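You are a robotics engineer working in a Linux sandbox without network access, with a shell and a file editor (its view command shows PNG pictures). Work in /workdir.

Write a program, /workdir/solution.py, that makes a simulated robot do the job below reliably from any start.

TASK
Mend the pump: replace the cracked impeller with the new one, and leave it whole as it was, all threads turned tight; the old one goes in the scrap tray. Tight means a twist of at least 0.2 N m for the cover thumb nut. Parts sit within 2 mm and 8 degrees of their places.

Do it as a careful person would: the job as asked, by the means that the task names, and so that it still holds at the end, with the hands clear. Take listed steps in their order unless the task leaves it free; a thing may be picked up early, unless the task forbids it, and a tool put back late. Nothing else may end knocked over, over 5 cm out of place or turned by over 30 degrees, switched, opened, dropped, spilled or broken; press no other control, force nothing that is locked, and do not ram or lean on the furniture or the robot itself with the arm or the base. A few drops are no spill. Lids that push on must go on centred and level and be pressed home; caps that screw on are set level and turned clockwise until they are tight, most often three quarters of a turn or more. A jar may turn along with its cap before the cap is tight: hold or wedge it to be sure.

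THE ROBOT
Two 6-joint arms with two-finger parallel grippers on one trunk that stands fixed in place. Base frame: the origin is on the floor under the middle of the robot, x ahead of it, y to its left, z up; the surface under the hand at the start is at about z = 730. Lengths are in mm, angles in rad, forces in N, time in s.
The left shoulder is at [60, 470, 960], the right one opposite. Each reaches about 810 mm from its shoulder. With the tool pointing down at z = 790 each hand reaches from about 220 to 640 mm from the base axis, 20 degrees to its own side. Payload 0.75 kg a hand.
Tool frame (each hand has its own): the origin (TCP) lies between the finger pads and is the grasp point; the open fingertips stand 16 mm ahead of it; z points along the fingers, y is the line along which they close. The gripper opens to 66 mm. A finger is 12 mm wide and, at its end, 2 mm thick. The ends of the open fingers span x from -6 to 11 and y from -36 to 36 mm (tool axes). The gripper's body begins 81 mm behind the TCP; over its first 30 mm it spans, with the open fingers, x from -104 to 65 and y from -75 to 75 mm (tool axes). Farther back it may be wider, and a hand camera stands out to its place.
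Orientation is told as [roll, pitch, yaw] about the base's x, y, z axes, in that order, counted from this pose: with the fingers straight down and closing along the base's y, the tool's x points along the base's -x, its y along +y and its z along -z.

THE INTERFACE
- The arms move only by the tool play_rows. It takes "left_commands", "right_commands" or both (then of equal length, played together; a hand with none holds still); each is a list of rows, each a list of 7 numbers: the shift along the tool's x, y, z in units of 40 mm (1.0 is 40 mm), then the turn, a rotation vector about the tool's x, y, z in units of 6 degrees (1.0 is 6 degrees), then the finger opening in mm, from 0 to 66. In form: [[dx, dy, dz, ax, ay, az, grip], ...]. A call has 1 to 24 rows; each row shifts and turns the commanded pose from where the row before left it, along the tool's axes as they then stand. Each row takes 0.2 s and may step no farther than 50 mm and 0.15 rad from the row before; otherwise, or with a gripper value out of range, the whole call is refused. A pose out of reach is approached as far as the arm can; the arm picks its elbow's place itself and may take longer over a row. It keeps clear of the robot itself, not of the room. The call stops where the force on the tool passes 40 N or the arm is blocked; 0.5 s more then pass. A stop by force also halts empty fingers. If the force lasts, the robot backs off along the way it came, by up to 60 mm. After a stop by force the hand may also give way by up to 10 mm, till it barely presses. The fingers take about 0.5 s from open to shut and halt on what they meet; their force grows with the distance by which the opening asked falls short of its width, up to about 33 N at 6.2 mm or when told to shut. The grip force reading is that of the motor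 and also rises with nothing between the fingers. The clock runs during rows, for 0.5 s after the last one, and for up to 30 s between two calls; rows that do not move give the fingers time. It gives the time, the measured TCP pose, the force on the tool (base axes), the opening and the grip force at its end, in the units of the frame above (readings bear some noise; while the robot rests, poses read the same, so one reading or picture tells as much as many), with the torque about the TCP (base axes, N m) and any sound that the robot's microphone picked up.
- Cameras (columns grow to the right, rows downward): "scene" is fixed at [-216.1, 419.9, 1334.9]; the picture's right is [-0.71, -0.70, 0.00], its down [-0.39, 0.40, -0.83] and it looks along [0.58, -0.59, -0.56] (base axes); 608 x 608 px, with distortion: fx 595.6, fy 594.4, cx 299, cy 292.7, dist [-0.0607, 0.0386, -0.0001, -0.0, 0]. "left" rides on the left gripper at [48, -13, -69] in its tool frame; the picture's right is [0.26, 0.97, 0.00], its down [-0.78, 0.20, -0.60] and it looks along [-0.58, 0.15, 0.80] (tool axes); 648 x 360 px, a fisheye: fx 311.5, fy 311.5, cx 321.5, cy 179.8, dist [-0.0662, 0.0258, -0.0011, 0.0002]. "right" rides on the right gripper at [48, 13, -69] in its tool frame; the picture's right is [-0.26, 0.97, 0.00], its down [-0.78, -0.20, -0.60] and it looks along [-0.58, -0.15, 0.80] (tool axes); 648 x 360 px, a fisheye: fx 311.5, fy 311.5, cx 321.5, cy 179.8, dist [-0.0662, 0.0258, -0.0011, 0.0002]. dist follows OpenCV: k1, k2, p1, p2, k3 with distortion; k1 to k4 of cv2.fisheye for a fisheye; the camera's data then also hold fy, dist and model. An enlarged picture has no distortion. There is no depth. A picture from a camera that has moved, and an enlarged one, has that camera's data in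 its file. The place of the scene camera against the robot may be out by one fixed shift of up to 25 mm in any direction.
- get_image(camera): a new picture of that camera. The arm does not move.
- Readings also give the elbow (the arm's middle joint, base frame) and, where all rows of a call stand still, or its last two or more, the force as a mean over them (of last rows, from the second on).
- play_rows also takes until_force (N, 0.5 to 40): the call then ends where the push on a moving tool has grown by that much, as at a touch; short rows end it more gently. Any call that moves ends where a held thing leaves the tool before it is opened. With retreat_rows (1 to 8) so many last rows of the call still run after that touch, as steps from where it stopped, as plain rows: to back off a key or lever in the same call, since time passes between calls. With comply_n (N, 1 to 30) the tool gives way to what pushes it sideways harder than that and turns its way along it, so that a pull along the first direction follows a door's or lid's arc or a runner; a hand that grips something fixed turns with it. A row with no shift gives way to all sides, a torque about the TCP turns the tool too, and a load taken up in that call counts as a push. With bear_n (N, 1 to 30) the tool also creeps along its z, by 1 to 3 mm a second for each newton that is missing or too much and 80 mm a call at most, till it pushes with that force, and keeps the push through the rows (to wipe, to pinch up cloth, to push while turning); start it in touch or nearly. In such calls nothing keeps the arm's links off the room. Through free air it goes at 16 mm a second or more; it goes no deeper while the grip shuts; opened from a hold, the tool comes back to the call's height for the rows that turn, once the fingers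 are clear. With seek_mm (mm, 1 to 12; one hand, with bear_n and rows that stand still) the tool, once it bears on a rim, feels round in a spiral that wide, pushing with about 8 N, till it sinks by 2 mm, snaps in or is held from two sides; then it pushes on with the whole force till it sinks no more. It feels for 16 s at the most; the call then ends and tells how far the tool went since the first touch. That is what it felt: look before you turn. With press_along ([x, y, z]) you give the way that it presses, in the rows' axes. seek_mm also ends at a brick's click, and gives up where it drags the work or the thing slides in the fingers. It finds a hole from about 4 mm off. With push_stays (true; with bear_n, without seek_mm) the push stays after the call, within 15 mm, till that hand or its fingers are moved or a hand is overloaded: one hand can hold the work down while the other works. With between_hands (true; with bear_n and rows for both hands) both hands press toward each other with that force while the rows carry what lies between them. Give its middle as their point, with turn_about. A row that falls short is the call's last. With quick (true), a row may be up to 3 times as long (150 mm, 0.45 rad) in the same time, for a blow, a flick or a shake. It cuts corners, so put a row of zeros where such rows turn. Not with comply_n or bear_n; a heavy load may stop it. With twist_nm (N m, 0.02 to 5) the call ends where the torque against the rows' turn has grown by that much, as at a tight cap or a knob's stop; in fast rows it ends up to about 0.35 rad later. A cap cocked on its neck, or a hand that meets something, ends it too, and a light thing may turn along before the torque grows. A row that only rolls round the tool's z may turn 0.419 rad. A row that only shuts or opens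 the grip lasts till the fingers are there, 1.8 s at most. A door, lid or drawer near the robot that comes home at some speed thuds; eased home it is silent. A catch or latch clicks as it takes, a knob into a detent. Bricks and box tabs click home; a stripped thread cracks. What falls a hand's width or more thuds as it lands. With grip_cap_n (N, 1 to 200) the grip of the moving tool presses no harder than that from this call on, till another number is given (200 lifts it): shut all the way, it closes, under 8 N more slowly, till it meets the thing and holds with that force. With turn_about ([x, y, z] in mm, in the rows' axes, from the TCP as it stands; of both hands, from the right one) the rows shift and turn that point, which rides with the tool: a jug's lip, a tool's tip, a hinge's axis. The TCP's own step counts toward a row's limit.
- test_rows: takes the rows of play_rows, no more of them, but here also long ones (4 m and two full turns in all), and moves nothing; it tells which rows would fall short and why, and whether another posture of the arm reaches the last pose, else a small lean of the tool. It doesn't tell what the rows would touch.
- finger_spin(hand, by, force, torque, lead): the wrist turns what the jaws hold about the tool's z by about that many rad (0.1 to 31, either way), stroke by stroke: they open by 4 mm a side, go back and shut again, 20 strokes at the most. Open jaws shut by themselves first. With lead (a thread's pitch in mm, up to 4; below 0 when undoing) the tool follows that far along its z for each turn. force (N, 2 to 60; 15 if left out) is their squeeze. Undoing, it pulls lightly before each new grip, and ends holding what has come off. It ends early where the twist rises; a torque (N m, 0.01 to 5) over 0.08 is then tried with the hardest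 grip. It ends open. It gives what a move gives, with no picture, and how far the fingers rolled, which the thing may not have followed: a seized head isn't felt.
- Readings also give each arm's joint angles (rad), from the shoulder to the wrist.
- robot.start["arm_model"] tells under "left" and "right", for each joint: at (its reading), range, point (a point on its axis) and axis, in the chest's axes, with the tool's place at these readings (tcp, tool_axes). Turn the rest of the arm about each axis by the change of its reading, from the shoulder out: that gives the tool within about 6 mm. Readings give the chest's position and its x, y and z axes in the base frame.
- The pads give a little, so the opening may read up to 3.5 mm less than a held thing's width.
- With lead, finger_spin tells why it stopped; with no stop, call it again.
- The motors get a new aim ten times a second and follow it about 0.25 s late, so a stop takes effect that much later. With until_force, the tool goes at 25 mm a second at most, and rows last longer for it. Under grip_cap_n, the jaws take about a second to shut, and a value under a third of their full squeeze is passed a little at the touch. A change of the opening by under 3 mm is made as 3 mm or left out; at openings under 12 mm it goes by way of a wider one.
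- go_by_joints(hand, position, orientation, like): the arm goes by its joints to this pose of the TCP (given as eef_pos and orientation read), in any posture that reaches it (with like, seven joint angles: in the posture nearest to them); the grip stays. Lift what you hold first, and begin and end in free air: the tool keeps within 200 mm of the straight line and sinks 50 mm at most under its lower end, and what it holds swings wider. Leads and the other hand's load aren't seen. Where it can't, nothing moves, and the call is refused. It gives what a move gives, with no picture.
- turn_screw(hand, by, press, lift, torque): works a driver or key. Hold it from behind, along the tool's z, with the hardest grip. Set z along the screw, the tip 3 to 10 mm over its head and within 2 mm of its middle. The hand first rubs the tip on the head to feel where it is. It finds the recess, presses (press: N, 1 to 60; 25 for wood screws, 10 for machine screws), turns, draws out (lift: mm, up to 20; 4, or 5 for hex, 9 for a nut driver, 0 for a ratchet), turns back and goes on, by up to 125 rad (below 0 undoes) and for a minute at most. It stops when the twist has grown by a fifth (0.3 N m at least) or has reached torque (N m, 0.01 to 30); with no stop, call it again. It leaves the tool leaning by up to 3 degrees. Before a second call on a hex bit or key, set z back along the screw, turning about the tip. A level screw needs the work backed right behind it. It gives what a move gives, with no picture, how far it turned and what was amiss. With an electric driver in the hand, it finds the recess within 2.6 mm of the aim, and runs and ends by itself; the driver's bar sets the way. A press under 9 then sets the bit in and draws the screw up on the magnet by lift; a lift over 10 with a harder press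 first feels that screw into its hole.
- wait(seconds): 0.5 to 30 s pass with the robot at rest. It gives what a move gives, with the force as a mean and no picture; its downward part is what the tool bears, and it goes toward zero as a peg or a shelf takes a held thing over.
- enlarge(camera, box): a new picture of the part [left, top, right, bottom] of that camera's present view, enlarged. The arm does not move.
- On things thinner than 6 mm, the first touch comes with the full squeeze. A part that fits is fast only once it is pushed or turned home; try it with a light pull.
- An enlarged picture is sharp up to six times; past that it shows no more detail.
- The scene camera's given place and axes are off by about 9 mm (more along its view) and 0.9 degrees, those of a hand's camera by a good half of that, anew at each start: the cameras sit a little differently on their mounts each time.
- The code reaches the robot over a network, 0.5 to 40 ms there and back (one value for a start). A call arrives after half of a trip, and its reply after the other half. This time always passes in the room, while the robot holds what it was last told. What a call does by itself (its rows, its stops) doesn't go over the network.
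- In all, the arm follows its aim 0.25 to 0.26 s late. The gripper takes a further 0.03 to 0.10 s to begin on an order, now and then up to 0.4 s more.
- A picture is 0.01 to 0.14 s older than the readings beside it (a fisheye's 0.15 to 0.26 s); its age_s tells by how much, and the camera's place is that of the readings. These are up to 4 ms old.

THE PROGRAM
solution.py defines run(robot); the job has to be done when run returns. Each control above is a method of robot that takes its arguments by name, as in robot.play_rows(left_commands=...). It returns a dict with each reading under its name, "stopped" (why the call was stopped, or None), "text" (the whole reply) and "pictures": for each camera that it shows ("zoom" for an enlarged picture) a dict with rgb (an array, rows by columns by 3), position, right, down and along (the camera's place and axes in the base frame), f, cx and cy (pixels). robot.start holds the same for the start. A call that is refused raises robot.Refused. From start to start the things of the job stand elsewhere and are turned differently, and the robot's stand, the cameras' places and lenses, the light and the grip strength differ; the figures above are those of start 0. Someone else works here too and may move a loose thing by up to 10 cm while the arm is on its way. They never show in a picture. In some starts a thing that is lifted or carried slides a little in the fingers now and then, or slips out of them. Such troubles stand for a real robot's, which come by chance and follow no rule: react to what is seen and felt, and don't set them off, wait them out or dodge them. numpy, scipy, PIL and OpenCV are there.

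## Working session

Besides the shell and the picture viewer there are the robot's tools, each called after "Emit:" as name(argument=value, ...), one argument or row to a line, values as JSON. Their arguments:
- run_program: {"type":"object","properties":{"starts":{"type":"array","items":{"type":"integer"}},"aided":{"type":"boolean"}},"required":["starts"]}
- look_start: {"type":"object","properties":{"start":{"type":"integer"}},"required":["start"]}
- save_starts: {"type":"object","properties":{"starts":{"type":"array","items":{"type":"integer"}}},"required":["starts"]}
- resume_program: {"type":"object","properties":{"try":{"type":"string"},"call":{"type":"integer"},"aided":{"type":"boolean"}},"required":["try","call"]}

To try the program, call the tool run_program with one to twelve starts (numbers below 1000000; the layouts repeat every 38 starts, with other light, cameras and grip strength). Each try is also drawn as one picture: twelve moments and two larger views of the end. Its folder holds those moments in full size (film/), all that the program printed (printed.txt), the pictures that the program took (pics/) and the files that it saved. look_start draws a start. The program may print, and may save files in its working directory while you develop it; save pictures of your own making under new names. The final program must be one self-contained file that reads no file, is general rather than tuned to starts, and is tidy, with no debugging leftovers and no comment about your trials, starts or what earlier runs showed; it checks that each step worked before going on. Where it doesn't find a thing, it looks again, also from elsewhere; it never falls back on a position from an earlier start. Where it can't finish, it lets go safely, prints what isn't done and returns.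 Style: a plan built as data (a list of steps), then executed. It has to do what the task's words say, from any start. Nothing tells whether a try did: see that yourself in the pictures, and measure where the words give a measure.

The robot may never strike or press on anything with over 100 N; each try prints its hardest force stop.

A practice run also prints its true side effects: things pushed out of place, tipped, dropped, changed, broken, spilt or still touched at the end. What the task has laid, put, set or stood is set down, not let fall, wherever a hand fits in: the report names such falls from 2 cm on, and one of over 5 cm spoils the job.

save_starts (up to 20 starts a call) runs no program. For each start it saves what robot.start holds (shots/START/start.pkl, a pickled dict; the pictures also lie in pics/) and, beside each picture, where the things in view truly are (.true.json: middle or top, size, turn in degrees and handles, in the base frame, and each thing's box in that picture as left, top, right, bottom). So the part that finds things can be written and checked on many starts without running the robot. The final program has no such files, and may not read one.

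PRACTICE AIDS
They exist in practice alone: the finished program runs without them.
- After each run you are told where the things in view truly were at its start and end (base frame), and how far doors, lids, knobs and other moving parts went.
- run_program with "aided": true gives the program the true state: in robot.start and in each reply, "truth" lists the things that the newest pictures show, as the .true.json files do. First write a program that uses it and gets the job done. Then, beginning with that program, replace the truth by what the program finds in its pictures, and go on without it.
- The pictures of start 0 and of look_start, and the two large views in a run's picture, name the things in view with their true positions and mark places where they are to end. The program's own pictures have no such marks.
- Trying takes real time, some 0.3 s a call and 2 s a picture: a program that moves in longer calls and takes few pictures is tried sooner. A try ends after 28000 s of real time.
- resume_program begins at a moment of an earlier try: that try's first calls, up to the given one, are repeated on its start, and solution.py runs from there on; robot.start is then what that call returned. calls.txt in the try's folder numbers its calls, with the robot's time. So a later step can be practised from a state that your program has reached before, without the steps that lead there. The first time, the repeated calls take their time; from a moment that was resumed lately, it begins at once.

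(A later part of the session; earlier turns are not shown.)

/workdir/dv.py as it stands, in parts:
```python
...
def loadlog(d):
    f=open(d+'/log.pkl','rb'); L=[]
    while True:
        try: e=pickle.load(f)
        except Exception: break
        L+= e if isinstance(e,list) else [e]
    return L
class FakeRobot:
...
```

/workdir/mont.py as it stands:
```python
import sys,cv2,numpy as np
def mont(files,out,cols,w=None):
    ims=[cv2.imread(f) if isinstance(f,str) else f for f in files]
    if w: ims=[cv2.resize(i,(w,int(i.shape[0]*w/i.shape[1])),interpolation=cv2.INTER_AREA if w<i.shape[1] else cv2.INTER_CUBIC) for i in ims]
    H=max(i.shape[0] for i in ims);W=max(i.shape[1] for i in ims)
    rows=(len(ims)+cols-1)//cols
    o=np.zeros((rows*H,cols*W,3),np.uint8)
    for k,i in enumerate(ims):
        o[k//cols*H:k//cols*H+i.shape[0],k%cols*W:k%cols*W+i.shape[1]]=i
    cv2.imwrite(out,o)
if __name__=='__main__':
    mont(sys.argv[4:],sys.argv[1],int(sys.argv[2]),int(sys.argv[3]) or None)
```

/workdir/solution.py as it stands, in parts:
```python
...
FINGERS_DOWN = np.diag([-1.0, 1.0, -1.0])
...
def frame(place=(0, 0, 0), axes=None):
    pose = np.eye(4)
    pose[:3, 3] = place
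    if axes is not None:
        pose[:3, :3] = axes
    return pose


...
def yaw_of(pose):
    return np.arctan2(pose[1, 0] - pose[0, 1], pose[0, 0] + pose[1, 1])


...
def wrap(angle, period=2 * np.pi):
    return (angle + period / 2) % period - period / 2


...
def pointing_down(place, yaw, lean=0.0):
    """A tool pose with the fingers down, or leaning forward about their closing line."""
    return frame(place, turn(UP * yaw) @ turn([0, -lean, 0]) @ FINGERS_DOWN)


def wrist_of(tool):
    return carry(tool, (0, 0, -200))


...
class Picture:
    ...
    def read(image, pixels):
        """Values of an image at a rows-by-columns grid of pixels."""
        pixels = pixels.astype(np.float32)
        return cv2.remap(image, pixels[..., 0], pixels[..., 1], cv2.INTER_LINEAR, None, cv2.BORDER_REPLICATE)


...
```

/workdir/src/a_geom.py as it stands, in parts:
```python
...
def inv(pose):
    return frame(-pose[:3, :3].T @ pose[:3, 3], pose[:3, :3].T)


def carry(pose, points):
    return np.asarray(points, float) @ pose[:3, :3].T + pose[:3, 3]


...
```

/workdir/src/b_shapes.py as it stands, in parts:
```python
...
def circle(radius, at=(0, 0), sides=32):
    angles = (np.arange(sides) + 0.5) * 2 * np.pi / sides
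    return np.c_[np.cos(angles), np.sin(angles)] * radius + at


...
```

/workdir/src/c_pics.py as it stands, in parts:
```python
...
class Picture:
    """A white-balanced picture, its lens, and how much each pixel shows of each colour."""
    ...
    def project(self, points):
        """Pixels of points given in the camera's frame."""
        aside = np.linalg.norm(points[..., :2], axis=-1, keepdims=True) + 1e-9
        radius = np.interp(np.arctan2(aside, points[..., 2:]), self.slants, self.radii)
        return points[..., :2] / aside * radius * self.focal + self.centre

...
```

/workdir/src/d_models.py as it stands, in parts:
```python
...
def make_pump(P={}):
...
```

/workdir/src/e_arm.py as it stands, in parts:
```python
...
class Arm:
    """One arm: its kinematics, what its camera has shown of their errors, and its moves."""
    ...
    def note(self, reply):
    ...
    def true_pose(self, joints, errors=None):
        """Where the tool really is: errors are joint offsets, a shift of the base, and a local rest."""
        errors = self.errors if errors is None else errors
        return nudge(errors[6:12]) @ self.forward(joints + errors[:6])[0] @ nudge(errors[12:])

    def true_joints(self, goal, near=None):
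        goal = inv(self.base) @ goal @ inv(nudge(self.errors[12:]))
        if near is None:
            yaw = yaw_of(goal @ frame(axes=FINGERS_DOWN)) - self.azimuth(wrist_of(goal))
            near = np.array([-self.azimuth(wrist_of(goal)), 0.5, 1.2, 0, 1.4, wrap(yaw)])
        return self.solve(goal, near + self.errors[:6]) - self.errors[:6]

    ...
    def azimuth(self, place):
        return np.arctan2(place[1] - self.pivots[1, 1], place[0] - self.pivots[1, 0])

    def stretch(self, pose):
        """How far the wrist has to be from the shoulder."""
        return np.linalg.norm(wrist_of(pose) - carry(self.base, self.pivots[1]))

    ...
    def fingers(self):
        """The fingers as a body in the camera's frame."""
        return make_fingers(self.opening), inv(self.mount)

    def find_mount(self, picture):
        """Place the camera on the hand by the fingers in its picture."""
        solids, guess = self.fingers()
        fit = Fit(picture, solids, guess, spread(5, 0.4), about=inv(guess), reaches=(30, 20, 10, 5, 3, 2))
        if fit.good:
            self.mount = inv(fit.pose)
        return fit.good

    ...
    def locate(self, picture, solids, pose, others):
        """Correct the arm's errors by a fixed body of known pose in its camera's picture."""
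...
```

View /workdir/v/a.png

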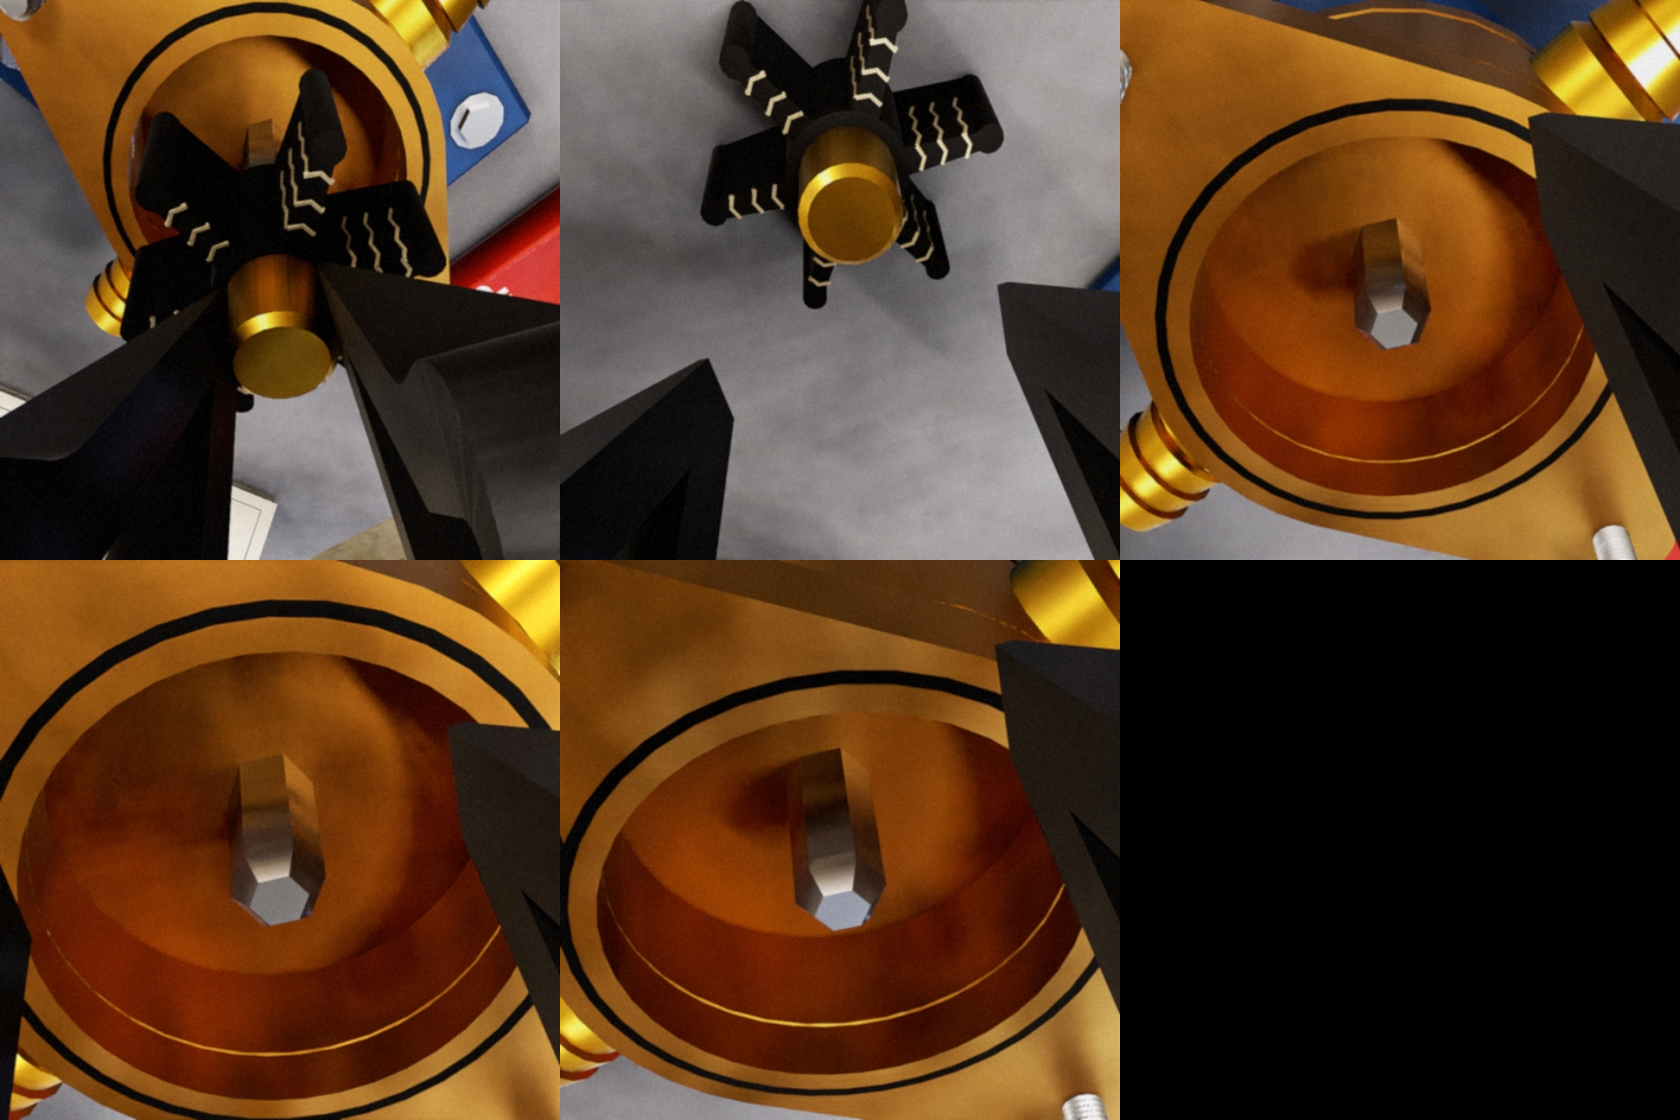

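```bash
cd /workdir && python3 - <<'E'
s=open('src/e_arm.py').read()
s=s.replace('''            yaw = yaw_of(goal @ frame(axes=FINGERS_DOWN)) - self.azimuth(wrist_of(goal))
            near = np.array([-self.azimuth(wrist_of(goal)), 0.5, 1.2, 0, 1.4, wrap(yaw)])
''','''            azimuth, hand = self.azimuth(wrist_of(goal)), np.sign(self.axes[0, 2])
            roll = wrap(azimuth - yaw_of(goal @ frame(axes=FINGERS_DOWN)))
            near = np.array([hand * azimuth, 0.5, 1.2, 0, 1.4, hand * roll])
''')
open('src/e_arm.py','w').write(s)
E
cat > t7.py <<'E'
from dv import *
R=FakeRobot('runs/015_start0')
for h in('left','right'):
    a=Arm(R,h); print(h,a.axes.round(1).tolist(),a.joints,a.true_joints(a.pose))
    for y in(-2.8,-1,0,1.57,2.8):
        P=np.array([350,45,820.]); g=pointing_down(P,a.azimuth(P)+y,.2*np.cos(y)); q=a.true_joints(g); print(y,q,round(a.stretch(g)),np.abs(a.true_pose(q)-g).max().round(4))
E
python3 t7.py; cat src/[a-e]_*.py devtools.py x4.py > solution.py
```

```text
left [[0.0, 0.0, -1.0], [0.8, 0.6, 0.0], [0.8, 0.6, 0.0], [-0.6, 0.8, 0.0], [0.8, 0.6, 0.0], [0.0, -0.0, 1.0]] [ 0.89  0.2   1.38 -0.    1.58  0.89] [ 0.89  0.2   1.38 -0.    1.58  0.89]
-2.8 [ 1.    0.62  1.49 -0.09  0.86 -2.72] 483 0.0
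-1 [ 0.94  0.69  1.36  0.11  1.05 -1.09] 507 0.0
0 [ 0.97  0.6   1.52 -0.    0.82 -0.  ] 478 0.0
1.57 [0.97 0.72 1.29 0.   1.14 1.57] 518 0.0
2.8 [0.95 0.62 1.49 0.09 0.86 2.72] 483 0.0
right [[0.0, 0.0, 1.0], [-0.8, 0.6, 0.0], [-0.8, 0.6, 0.0], [0.6, 0.8, 0.0], [-0.8, 0.6, 0.0], [-0.0, -0.0, -1.0]] [0.94 0.46 1.08 0.   1.61 0.94] [0.94 0.46 1.08 0.   1.61 0.94]
-2.8 [1.04 0.88 0.99 0.08 1.09 2.75] 559 0.0
-1 [ 1.09  1.    0.75 -0.09  1.34  1.05] 583 0.0
0 [ 1.06  0.86  1.03  0.    1.05 -0.  ] 554 0.0
1.57 [ 1.06  1.08  0.59 -0.    1.47 -1.57] 594 0.0
2.8 [ 1.08  0.88  0.99 -0.08  1.09 -2.75] 559 0.0
```

Emit:
resume_program(
  try="015_start0",
  call=136,
  aided=true,
)

```text
start 0: the program ran to its end; ended at 577 s after 257 calls; force stops 0; side effects: none; picture: runs/020_start0/film.png
truly, at the start (base frame, mm): new impeller middle [271.0, -202.0, 752.0], turned 128.0 degrees; pump cover middle [350.0, 45.0, 821.0], turned -90.0 degrees; cover thumb nut middle [350.0, 99.0, 822.0], turned -90.0 degrees; cover thumb nut middle [350.0, -9.0, 822.0], turned -90.0 degrees; pump scrap top [340.0, 195.0, 734.0], turned -90.0 degrees; scrap tray middle [340.0, 195.0, 741.0], turned -90.0 degrees; leaflet middle [639.0, 18.0, 856.0], turned -82.0 degrees; black lead boot middle [425.0, -381.0, 754.0], turned 0.0 degrees; black coil lead middle [540.0, -381.0, 752.0]
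truly, at the end (base frame, mm): new impeller middle [350.0, 45.0, 804.0], turned 150.0 degrees; pump cover middle [404.0, -9.0, 821.0], turned 179.0 degrees; cover thumb nut middle [350.0, 99.0, 822.0], turned -48.0 degrees; cover thumb nut middle [350.0, -9.0, 822.0], turned -89.0 degrees; cracked impeller middle [391.0, -100.0, 752.0], turned -102.0 degrees; pump scrap top [340.0, 195.0, 734.0], turned -90.0 degrees; scrap tray middle [340.0, 195.0, 741.0], turned -90.0 degrees; leaflet middle [639.0, 18.0, 856.0], turned -82.0 degrees; black lead boot middle [425.0, -381.0, 754.0], turned 0.0 degrees; red lead boot middle [425.0, -443.0, 754.0], turned 0.0 degrees; red lead boot middle [425.0, -505.0, 754.0], turned 0.0 degrees; black coil lead middle [540.0, -381.0, 752.0]; red spark plug lead middle [558.0, -443.0, 750.0]; red spark plug lead middle [558.0, -505.0, 750.0]
```

```bash
cd /workdir && awk 'f||/^\[16[89] /{f=1;print}' runs/020_start0/dev.txt | sed 's/ lag=.*//; s/  */ /g; s/\.0,/,/g; s/ff=[0-9.]*//' | cut -c1-170
```

```text
(no output)
```

View /workdir/runs/020_start0/film.png

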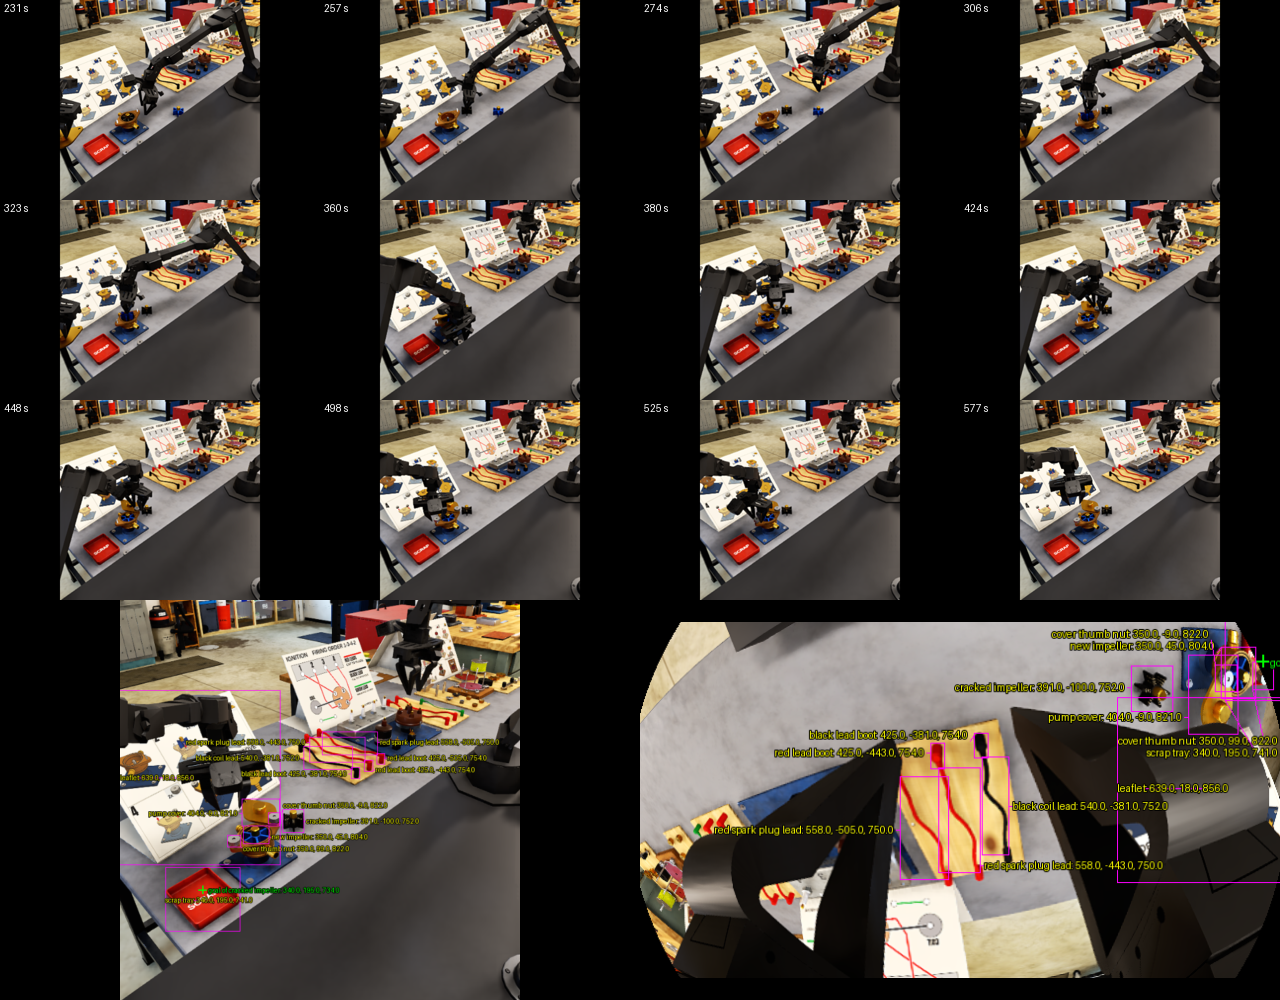

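```bash
cd /workdir && sed -n '/^\[167 /,$p' runs/020_start0/dev.txt | sed 's/ lag=.*//; s/  */ /g; s/\.0,/,/g; s/ff=[0-9.]*//; s/tcp \[[^]]*\]//' | cut -c1-150
```

```text
[167 266s] loc 0.89 266 [-0.84 0.23 -0.01] [-0.03 -0.04 -0.1 ]
[170 270s] loc 0.8 292 [0.55 0.07 1.18] [-0.25 0.26 -0.3 ]
[184 283s] settled 2 [0.51 0.61 0.76] [ 0.5 -0.07 0.13]
[185 284s] shut ([274, -204, 752.0], 128, 2)  roll 0.4 F=[0.2, 0.6, -0.4] M=[-0.16, 0.08, -0.06] open=10.9 
[186 286s] up ([274, -204, 793.0], 128, 2)  roll 0.35 F=[-1.1, -0.9, -6.6] M=[0.17, -0.14, 0.07] open=10.9 
[191 290s] over ([354, 46, 867.0], 151, 1)  roll 0.01 F=[-7.3, -13.5, -1.8] M=[0.16, -0.15, -0.01] open=10.9 
[193 291s] over ([354, 45, 844.0], 151, 1)  roll 0.01 F=[1.4, 2.3, 2.4] M=[-0.23, 0.08, -0.04] open=10.9 
[198 297s] settled 5 [ 0.2 -0.42 0.06] [ 0.3 -0.25 0.14]
[198 297s] trim ([350, 46, 844.0], 150, 1)  roll 0.04 F=[-1.4, -1.4, -4.8] M=[0.23, -0.1, 0.01] open=10.9 
[201 298s] down 832 ([351, 45, 831.0], 150, 1)  roll 0.03 F=[2, 2.7, 2.1] M=[-0.2, 0.17, -0.01] open=10.9 
[202 300s] down 826 ([351, 46, 830.0], 150, 1)  roll 0.04 F=[-7.4, -12.7, 3.3] M=[-0.33, 0.16, 0.0] open=10.9 
[203 302s] down 820 ([351, 47, 830.0], 150, 1)  roll 0.04 F=[0, -0.3, 15.9] M=[-0.42, 0.21, -0.01] open=10.9 
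[204 304s] down 814 ([352, 47, 830.0], 150, 1)  roll 0.03 F=[-0.6, -1, 20.9] M=[-0.55, 0.31, -0.03] open=10.9 
[205 306s] down 808 ([352, 47, 830.0], 150, 1)  roll 0.03 F=[-6.5, -11, 22.4] M=[-0.61, 0.42, 0.01] open=10.9 
[206 309s] down 802 ([352, 47, 830.0], 150, 0)  roll 0.04 F=[-9.8, -20.9, 26.6] M=[-0.68, 0.55, 0.04] open=10.5 
[208 310s] wiggle 0.15 ([351, 45, 830.0], 158, 1)  roll -0.13 F=[-8, -10.9, 0.9] M=[0.24, -0.21, -0.03] open=10.9 
[209 312s] wiggle -0.15 ([350, 45, 830.0], 141, 1)  roll 0.21 F=[-5.5, -13.7, 2.2] M=[0.18, -0.11, 0.02] open=10.9 
[210 314s] wiggle 0.3 ([350, 46, 830.0], 167, 1)  roll -0.3 F=[-2.6, -3.9, 2.2] M=[-0.08, -0.04, 0.01] open=10.9 
[211 316s] wiggle -0.3 ([349, 47, 830.0], 133, 1)  roll 0.38 F=[-6.8, -11.6, 0.4] M=[0.29, -0.1, 0.02] open=10.9 
[212 318s] wiggle 0.15 ([350, 47, 830.0], 158, 1)  roll -0.13 F=[-1.9, -1.3, -0.1] M=[0.26, -0.16, -0.01] open=10.9 
[213 319s] wiggle -0.15 ([350, 47, 830.0], 141, 1)  roll 0.2 F=[-1, -1.8, 3.4] M=[-0.17, 0.17, 0.02] open=10.9 
[214 321s] wiggle 0.3 ([350, 46, 830.0], 167, 1)  roll -0.31 F=[6.1, 11.9, 11.6] M=[-0.13, -0.06, 0.0] open=10.9 
[215 323s] wiggle -0.3 ([350, 47, 830.0], 133, 1)  roll 0.37 F=[-6.5, -11.6, 0.2] M=[0.23, -0.1, 0.02] open=10.9 
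[216 324s] open ([348, 47, 827.0], 133, 7)  roll 0.38 F=[-4.7, -9.6, -1.5] M=[0.16, -0.13, 0.04] open=39.8 
[219 326s] left ([348, 48, 827.0], 135, 7)  roll 0.37 F=[-0.7, -1.4, -4.2] M=[0.18, -0.09, 0.04] open=39.8 
[225 334s] over ([351, 44, 857.0], -90, 0)  roll -0.07 F=[2.9, -3.5, 5.6] M=[0.11, 0.19, 0.04] open=29.2 
[226 336s] settled 1 [ 0.25 -0.46 1.95] [-0.32 -0.25 -0. ]
[226 336s] trim ([350, 46, 855.0], -90, 1)  roll -0.07 F=[-0.8, 2, 3.0] M=[-0.17, -0.09, 0.0] open=29.2 
[228 338s] down 840 ([352, 44, 849.0], -96, 14)  roll -0.07 F=[4.1, -4.2, 13.5] M=[0.1, 0.19, 0.02] open=29.2 
[229 340s] down 834 ([353, 44, 848.0], -97, 14)  roll -0.08 F=[3.2, -2.6, 15.8] M=[0.1, 0.21, 0.0] open=28.9 
[230 342s] down 828 ([354, 43, 848.0], -98, 14)  roll -0.07 F=[1.1, -0.3, 22.6] M=[0.26, 0.22, 0.05] open=28.9 
[231 345s] down 822 ([353, 43, 838.0], -100, 0)  roll -0.07 F=[2.2, 0.1, 14.5] M=[0.12, 0.1, 0.05] open=28.6 
[232 347s] down 819 ([353, 43, 838.0], -100, 0)  roll -0.07 F=[-4.3, 6.6, 13.5] M=[-0.36, -0.06, 0.07] open=28.6 
[233 348s] open ([353, 43, 838.0], -100, 2)  roll -0.07 F=[3, -5.3, 0.3] M=[0.15, 0.06, -0.04] open=45.6 
[235 350s] loc 0.41 215 [ 0.18 -0.02 -0.07] [-0.03 -0.01 0.01]
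[247 362s] settled 4 [-0.61 0.14 0.18] [0.35 0.27 0.15]
[248 364s] shut ([255, 63, 737.0], -146, 0)  roll 1.04 F=[1.2, -3.3, 2.4] M=[0.06, -0.23, 0.05] open=24.8 
[249 366s] up ([253, 65, 774.0], -146, 1)  roll 1.05 F=[-0.5, 1, -4.3] M=[-0.14, -0.11, -0.05] open=24.8 
[255 372s] loc 0.79 372 [ 0.03 -0.01 -0.01] [0.17 0.2 0.09]
[255 372s] over ([350, -9, 845.0], -50, 0)  roll 2.62 F=[2.3, -3, 2.5] M=[0.12, 0.13, 0.02] open=24.8 
[255 372s] settled 0 [0. 0. 0.] [0. 0. 0.]
[255 372s] trim ([350, -9, 845.0], -50, 0)  roll 2.62 F=[2.3, -3, 2.5] M=[0.12, 0.13, 0.02] open=24.8 
[258 374s] down 836 ([351, -9, 837.0], -49, 0)  roll 2.62 F=[2.4, -2.7, 4.3] M=[0.16, 0.17, 0.01] open=24.8 
[259 375s] down 831 ([351, -10, 833.0], -49, 1)  roll 2.63 F=[2.6, -2.4, 6.5] M=[0.17, 0.03, -0.03] open=24.8 
[260 376s] down 826 ([350, -10, 830.0], -49, 1)  roll 2.62 F=[1.2, -1.7, 5.6] M=[0.25, 0.06, -0.01] open=24.8 
[261 380s] rolled 0 True ([350, -9, 827.0], -2, 0)  roll -2.86 F=[4.3, -8, 11.5] M=[0.22, 0.04, 0.03] open=24.8 
[264 385s] settled 1 [ 0.43 -0.35 1.97] [ 0.27 -0.12 -0.42]
[266 390s] rolled 1 True ([350, -9, 826.0], 43, 0)  roll -2.86 F=[6.2, -11.1, 3.5] M=[0.14, 0.12, 0.06] open=24.5 
[271 398s] settled 3 [ 0.36 -0.16 -0.84] [0.2 0.29 0.22]
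[273 402s] rolled 2 True ([350, -9, 825.0], 89, 0)  roll -2.86 F=[-3.1, 3.8, -2.1] M=[-0.15, 0, 0.07] open=24.5 
[275 406s] settled 0 [ 0.56 -0.15 -1.85] [ 0.26 0.28 -0.07]
[277 411s] rolled 3 True ([350, -9, 825.0], 133, 0)  roll -2.86 F=[-3.5, 4.9, -1.1] M=[-0.22, 0.02, 0.04] open=24.5 
[279 416s] settled 0 [ 0.16 1.02 -0.78] [ 0.6 0.29 -0.3 ]
[281 420s] rolled 4 True ([350, -9, 824.0], 180, 0)  roll -2.86 F=[-0.1, 1.4, -0.7] M=[0.21, 0.09, 0.1] open=24.5 
[283 424s] settled 0 [-0.26 0.12 -0.57] [0.54 0.3 0.1 ]
[285 427s] rolled 5 True ([350, -9, 823.0], 102, 0)  roll 1.26 F=[0.5, -2.9, 0.2] M=[0.29, 0.22, 0.02] open=24.8 
[286 429s] rolled 5 True ([350, -9, 823.0], 23, 0)  roll -0.12 F=[-0.3, 0.9, -0.1] M=[-0.02, 0.24, 0.05] open=24.8 
[287 430s] rolled 5 True ([350, -9, 823.0], -56, 0)  roll -1.49 F=[0.2, -2, 0.1] M=[0.16, 0.32, 0.04] open=24.8 
[288 431s] rolled 5 True ([350, -9, 823.0], -135, 0)  roll -2.87 F=[0.5, 0.1, -0.5] M=[0.1, 0.26, 0.03] open=24.8 
[291 437s] settled 1 [-0.04 0.15 -0.99] [ 0.72 0.18 -0.3 ]
[293 440s] rolled 6 True ([350, -9, 823.0], 148, 0)  roll 1.27 F=[-0.6, 0.7, 0.6] M=[-0.16, 0.03, 0.06] open=24.1 
[294 441s] rolled 6 True ([350, -9, 822.0], 70, 0)  roll -0.11 F=[-6.6, 11.9, -0.4] M=[-0.25, 0.05, 0.04] open=24.1 
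[295 442s] rolled 6 True ([350, -9, 822.0], -9, 0)  roll -1.49 F=[-0.2, 0.8, -0.1] M=[0.19, 0.3, 0.05] open=24.1 
[296 444s] rolled 6 True ([350, -9, 822.0], -79, 0)  roll -2.84 F=[3.8, -4.9, 0.0] M=[0.16, 0.14, 0.43] open=24.1 
[300 450s] settled 2 [-0.38 0.25 -0.59] [ 0.65 0.41 -0.07]
[302 452s] STOP stopped in row 3 (left hand): the torque grew by the amount asked; the commanded pose is now the measured one
[302 452s] rolled 7 False ([350, -9, 822.0], -89, 0)  roll 2.24 F=[2.3, -7.6, 0.2] M=[0.1, 0.19, -0.35] open=24.1 
[304 454s] more ([350, -9, 822.0], -89, 0)  roll 2.24 F=[-1.8, 0.2, -2.5] M=[-0.27, -0.07, 0.11] open=23.8 
[305 455s] more ([350, -9, 822.0], -89, 0)  roll 2.21 F=[0.6, -3, -0.1] M=[-0.2, -0.05, 0.24] open=23.8 
[306 456s] more ([350, -9, 822.0], -89, 0)  roll 2.17 F=[5.7, -13.7, -0.2] M=[0.08, 0.04, 0.1] open=23.8 
[307 456s] more ([350, -9, 822.0], -89, 0)  roll 2.13 F=[7.2, -13.7, -0.5] M=[0.14, 0.15, 0.24] open=23.5 
[308 457s] more ([350, -9, 822.0], -89, 0)  roll 2.09 F=[-1.8, -0.1, 0.0] M=[-0.31, 0.07, 0.14] open=23.1 
[309 458s] open ([350, -9, 822.0], -89, 0)  roll 2.12 F=[6.2, -11.1, -0.8] M=[-0.03, -0.04, 0.01] open=36.0 
[311 460s] loc 0.42 477 [ 0.17 -0.01 -0.06] [-0.09 -0.07 -0.02]
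[322 472s] settled 3 [ 0.64 -0.5 0.38] [-0.48 -0.24 0.21]
[323 474s] shut ([252, 137, 737.0], -153, 0)  roll 0.99 F=[0.7, -3.2, 0.9] M=[0.13, 0.02, -0.08] open=24.5 
[324 476s] up ([252, 138, 779.0], -153, 1)  roll 1.0 F=[3.3, -5, -4.0] M=[-0.15, -0.08, 0.04] open=24.5 
[330 482s] loc 0.85 181 [-1.12 0.31 -1.94] [-0.06 0.22 0.25]
[330 482s] over ([350, 105, 842.0], -50, 1)  roll 2.64 F=[2.6, -1.9, 1.9] M=[0.08, 0.14, 0.05] open=24.5 
[336 489s] settled 6 [ 0.35 -0.76 0.59] [ 0.13 -0.05 -0. ]
[336 489s] trim ([350, 100, 841.0], -50, 1)  roll 2.64 F=[-4.7, 3.4, 0.7] M=[0.14, 0.06, 0.01] open=24.5 
[339 490s] down 836 ([349, 100, 836.0], -50, 1)  roll 2.64 F=[1.2, -1.6, 2.3] M=[0.12, 0.12, -0.02] open=24.5 
[340 492s] down 831 ([350, 100, 833.0], -50, 1)  roll 2.64 F=[-5.7, 6.2, 1.7] M=[0.12, 0.13, 0.02] open=24.5 
[341 493s] down 826 ([350, 99, 828.0], -51, 0)  roll 2.64 F=[1.2, 0.3, 5.5] M=[0.03, 0.17, 0.01] open=24.5 
[342 496s] rolled 0 True ([350, 99, 827.0], -6, 0)  roll -2.84 F=[1.7, -0.8, 4.4] M=[0.29, -0.02, 0.01] open=24.5 
[345 502s] settled 1 [-1.17 -0.15 -0.64] [ 0.35 0.05 -1.24]
[347 507s] rolled 1 True ([350, 99, 826.0], 42, 0)  roll -2.82 F=[-0.4, -1.5, -2.8] M=[0.16, 0, 0.04] open=24.1 
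[351 513s] settled 2 [ 0.24 0.14 -0.64] [ 0.21 0.15 -0.84]
[353 518s] rolled 2 True ([350, 99, 825.0], 90, 0)  roll -2.82 F=[2, -3.4, -1.3] M=[0.18, 0.06, 0.07] open=24.8 
[357 525s] settled 2 [0.28 0.58 0.02] [ 0.43 0.59 -0.6 ]
[359 529s] rolled 3 True ([350, 99, 825.0], 136, 0)  roll -2.82 F=[3.9, -2.7, -0.4] M=[0.08, 0.22, 0.0] open=24.1 
[363 536s] settled 2 [ 0.98 -0.13 0.12] [ 0.44 0.5 -0.15]
[365 540s] rolled 4 True ([350, 99, 824.0], -178, 0)  roll -2.83 F=[-1, 2, -4.2] M=[-0.25, -0.11, 0.0] open=24.8 
[369 547s] settled 2 [-0.56 0.09 -1. ] [ 0.52 0.74 -0.2 ]
[371 550s] rolled 5 True ([350, 99, 823.0], 104, 0)  roll 1.29 F=[0.1, -1.6, 0.5] M=[-0.22, 0.01, 0.06] open=24.1 
[372 551s] rolled 5 True ([350, 99, 823.0], 26, 0)  roll -0.08 F=[1.5, -1, -0.5] M=[-0.2, 0.24, 0.09] open=24.1 
[373 552s] rolled 5 True ([350, 99, 823.0], -53, 0)  roll -1.46 F=[0.5, -1.1, -1.7] M=[-0.02, 0, -0.02] open=24.1 
[374 554s] rolled 5 True ([350, 99, 823.0], -132, 0)  roll -2.83 F=[2.4, -2.6, -0.8] M=[-0.17, 0.16, 0.06] open=24.1 
[378 561s] settled 2 [ 0.33 -0.39 0.68] [ 0.69 0.77 -0.21]
[380 563s] rolled 6 True ([350, 99, 823.0], 151, 0)  roll 1.29 F=[-0.2, 1.8, -0.5] M=[-0.22, -0.04, 0.04] open=24.8 
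[381 564s] rolled 6 True ([350, 99, 822.0], 72, 0)  roll -0.08 F=[-0.2, 1.8, 0.2] M=[-0.33, 0.08, 0.06] open=24.8 
[382 566s] rolled 6 True ([350, 99, 822.0], -6, 0)  roll -1.46 F=[-1, 1.1, -0.1] M=[-0.14, 0.06, 0.07] open=24.8 
[383 567s] STOP stopped in row 4 (left hand): the torque grew by the amount asked; the commanded pose is now the measured one
[383 567s] rolled 6 False ([350, 99, 822.0], -45, 0)  roll -2.65 F=[1.6, -1.2, 0.0] M=[-0.15, -0.17, -0.26] open=24.1 
[385 569s] more ([350, 99, 822.0], -44, 0)  roll -2.65 F=[4.6, -6.3, 0.6] M=[0.21, 0, 0.15] open=24.1 
[386 570s] more ([350, 99, 822.0], -44, 0)  roll -2.68 F=[1.3, -0.9, 0.2] M=[-0.02, -0.06, 0.3] open=24.1 
[387 571s] more ([350, 99, 822.0], -45, 0)  roll -2.71 F=[1.5, -2.7, -0.4] M=[0.12, -0.08, 0.3] open=23.8 
[388 571s] more ([350, 99, 822.0], -47, 0)  roll -2.76 F=[1.4, -3, -1.4] M=[0.14, 0.01, 0.35] open=23.8 
[389 572s] more ([350, 99, 822.0], -48, 0)  roll -2.79 F=[3.6, -6.2, -0.4] M=[0.08, -0.02, 0.32] open=23.8 
[390 573s] open ([350, 99, 822.0], -48, 0)  roll -2.79 F=[1, 1, -0.3] M=[0.17, 0.06, 0.0] open=36.0 
[392 575s] loc 0.42 222 [ 0.48 -0.09 0.74] [-0.01 -0.15 -0.14]
```

```bash
cd /workdir && cat > t8.py <<'E'
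import sys
from dv import *
L=loadlog('runs/'+sys.argv[1]); ims=[]
for n in sys.argv[4:]:
    e=L[int(n)]
    for k,v in e['pics'].items():
        im=cv2.imdecode(v['rgb'],1)[...,::-1].copy(); cv2.putText(im,n,(8,25),0,.8,(0,255,255),2); ims.append(im)
mont(ims,'v/a.png',int(sys.argv[2]),int(sys.argv[3]))
E
python3 - <<'E'
import os;os.chdir('/workdir')
from dv import *
L=loadlog('runs/020_start0'); print([(e['n'],list(e['pics'])[0][0]) for e in L[137:] if e['pics']])
E
python3 t8.py 020_start0 3 560 174 177 180 188 200 218
```

```text
[(138, 'r'), (141, 'r'), (148, 'r'), (149, 'z'), (151, 'r'), (157, 'r'), (158, 'z'), (161, 'r'), (162, 'z'), (164, 'r'), (165, 'z'), (167, 'r'), (168, 'z'), (170, 'r'), (171, 'z'), (173, 'r'), (174, 'z'), (176, 'r'), (177, 'z'), (179, 'r'), (180, 'z'), (187, 'r'), (188, 'z'), (191, 'r'), (193, 'r'), (199, 'r'), (200, 'z'), (207, 'r'), (218, 'r'), (219, 'z'), (223, 'l'), (225, 'l'), (227, 'l'), (235, 'l'), (239, 'l'), (240, 'z'), (242, 'l'), (250, 'l'), (251, 'z'), (255, 'l'), (256, 'l'), (257, 'z'), (311, 'l'), (315, 'l'), (316, 'z'), (318, 'l'), (325, 'l'), (326, 'z'), (330, 'l'), (337, 'l'), (338, 'z'), (392, 'l')]
```

View /workdir/v/a.png

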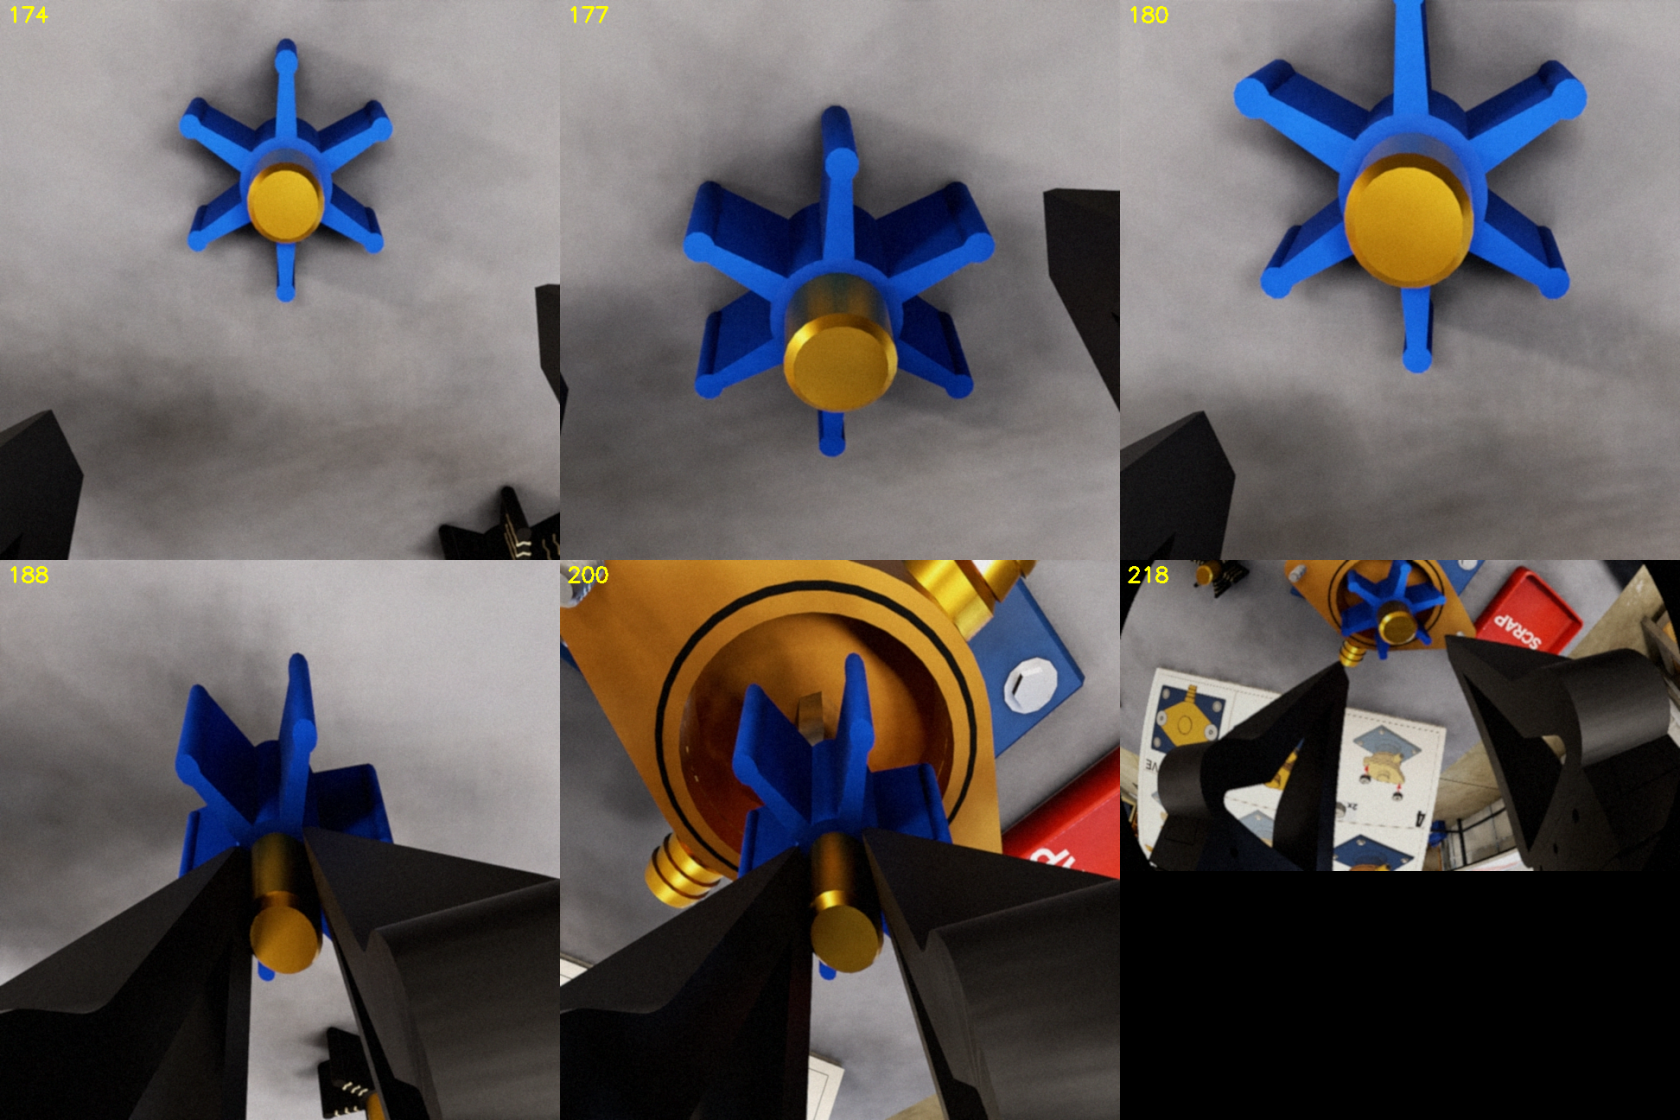

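```bash
cd /workdir && cat >> dv.py <<'E'
def logpic(e):
    v=list(e['pics'].values())[0]; d=dict(v,rgb=cv2.imdecode(v['rgb'],1)); p=Picture(d); p.raw=d['rgb']; return p
def wire(p,polys,pose,im=None,sc=1,col=(0,255,0)):
    if im is None: im=cv2.resize(p.raw[...,::-1],None,fx=sc,fy=sc,interpolation=cv2.INTER_CUBIC)
    for P in polys:
        px=(p.project(carry(pose,P))+.5)*sc-.5
        cv2.polylines(im,[np.round(px*16).astype(np.int32)],True,col,1,cv2.LINE_AA,4)
    return im
def ring(o,z): return np.c_[o,np.full(len(o),z)]
E
cat > t9.py <<'E'
from dv import *
L=loadlog('runs/020_start0'); R=FakeRobot.__new__(FakeRobot); R.start=dict(L[0]['r']); R.start['pictures']={k:dict(v,rgb=cv2.imdecode(v['rgb'],1)) for k,v in L[0]['pics'].items()}
a=Arm(R,'right'); a.find_mount(Picture(R.start['pictures']['right'])); W=frame((350,45,730)); O=make_pump()
out={}
for e in L[120:172]:
    if e['name']=='play_rows': a.note(e['r'])
    if e['name']=='get_image' and 'right' in e['pics']:
        p=logpic(e)
        if e['n'] in(126,129,132,135,138,161,164,167,170):
            f=a.locate(p,O,W,[a.fingers()]); print(e['n'],f.support); last=(p,f.pose)
    if e['name']=='enlarge' and e['n']>160:
        z=logpic(e); out[e['n']]=(z,inv(z.pose)@last[0].pose@last[1])
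pickle.dump(out,open('z.pkl','wb'))
ims=[]
hexa=lambda r:circle(r,sides=6)
for n,(z,pose) in out.items():
    polys=[ring(circle(r,sides=90),80) for r in(31,34.4,35.6)]+[ring(circle(31,sides=90),52),ring(hexa(5.77),52),ring(hexa(5.77),73),ring(hexa(3.46),78)]
    ims.append(wire(z,polys,pose,sc=1.3))
mont(ims,'v/a.png',2)
E
python3 t9.py
```

```text
126 0.9429363593158339
129 0.9300961712508778
132 0.8008016222835953
135 0.909727194481588
138 0.8756190583366444
161 0.9364008270396185
164 0.8466551276202382
167 0.8925922474014967
170 0.8012801780234725
```

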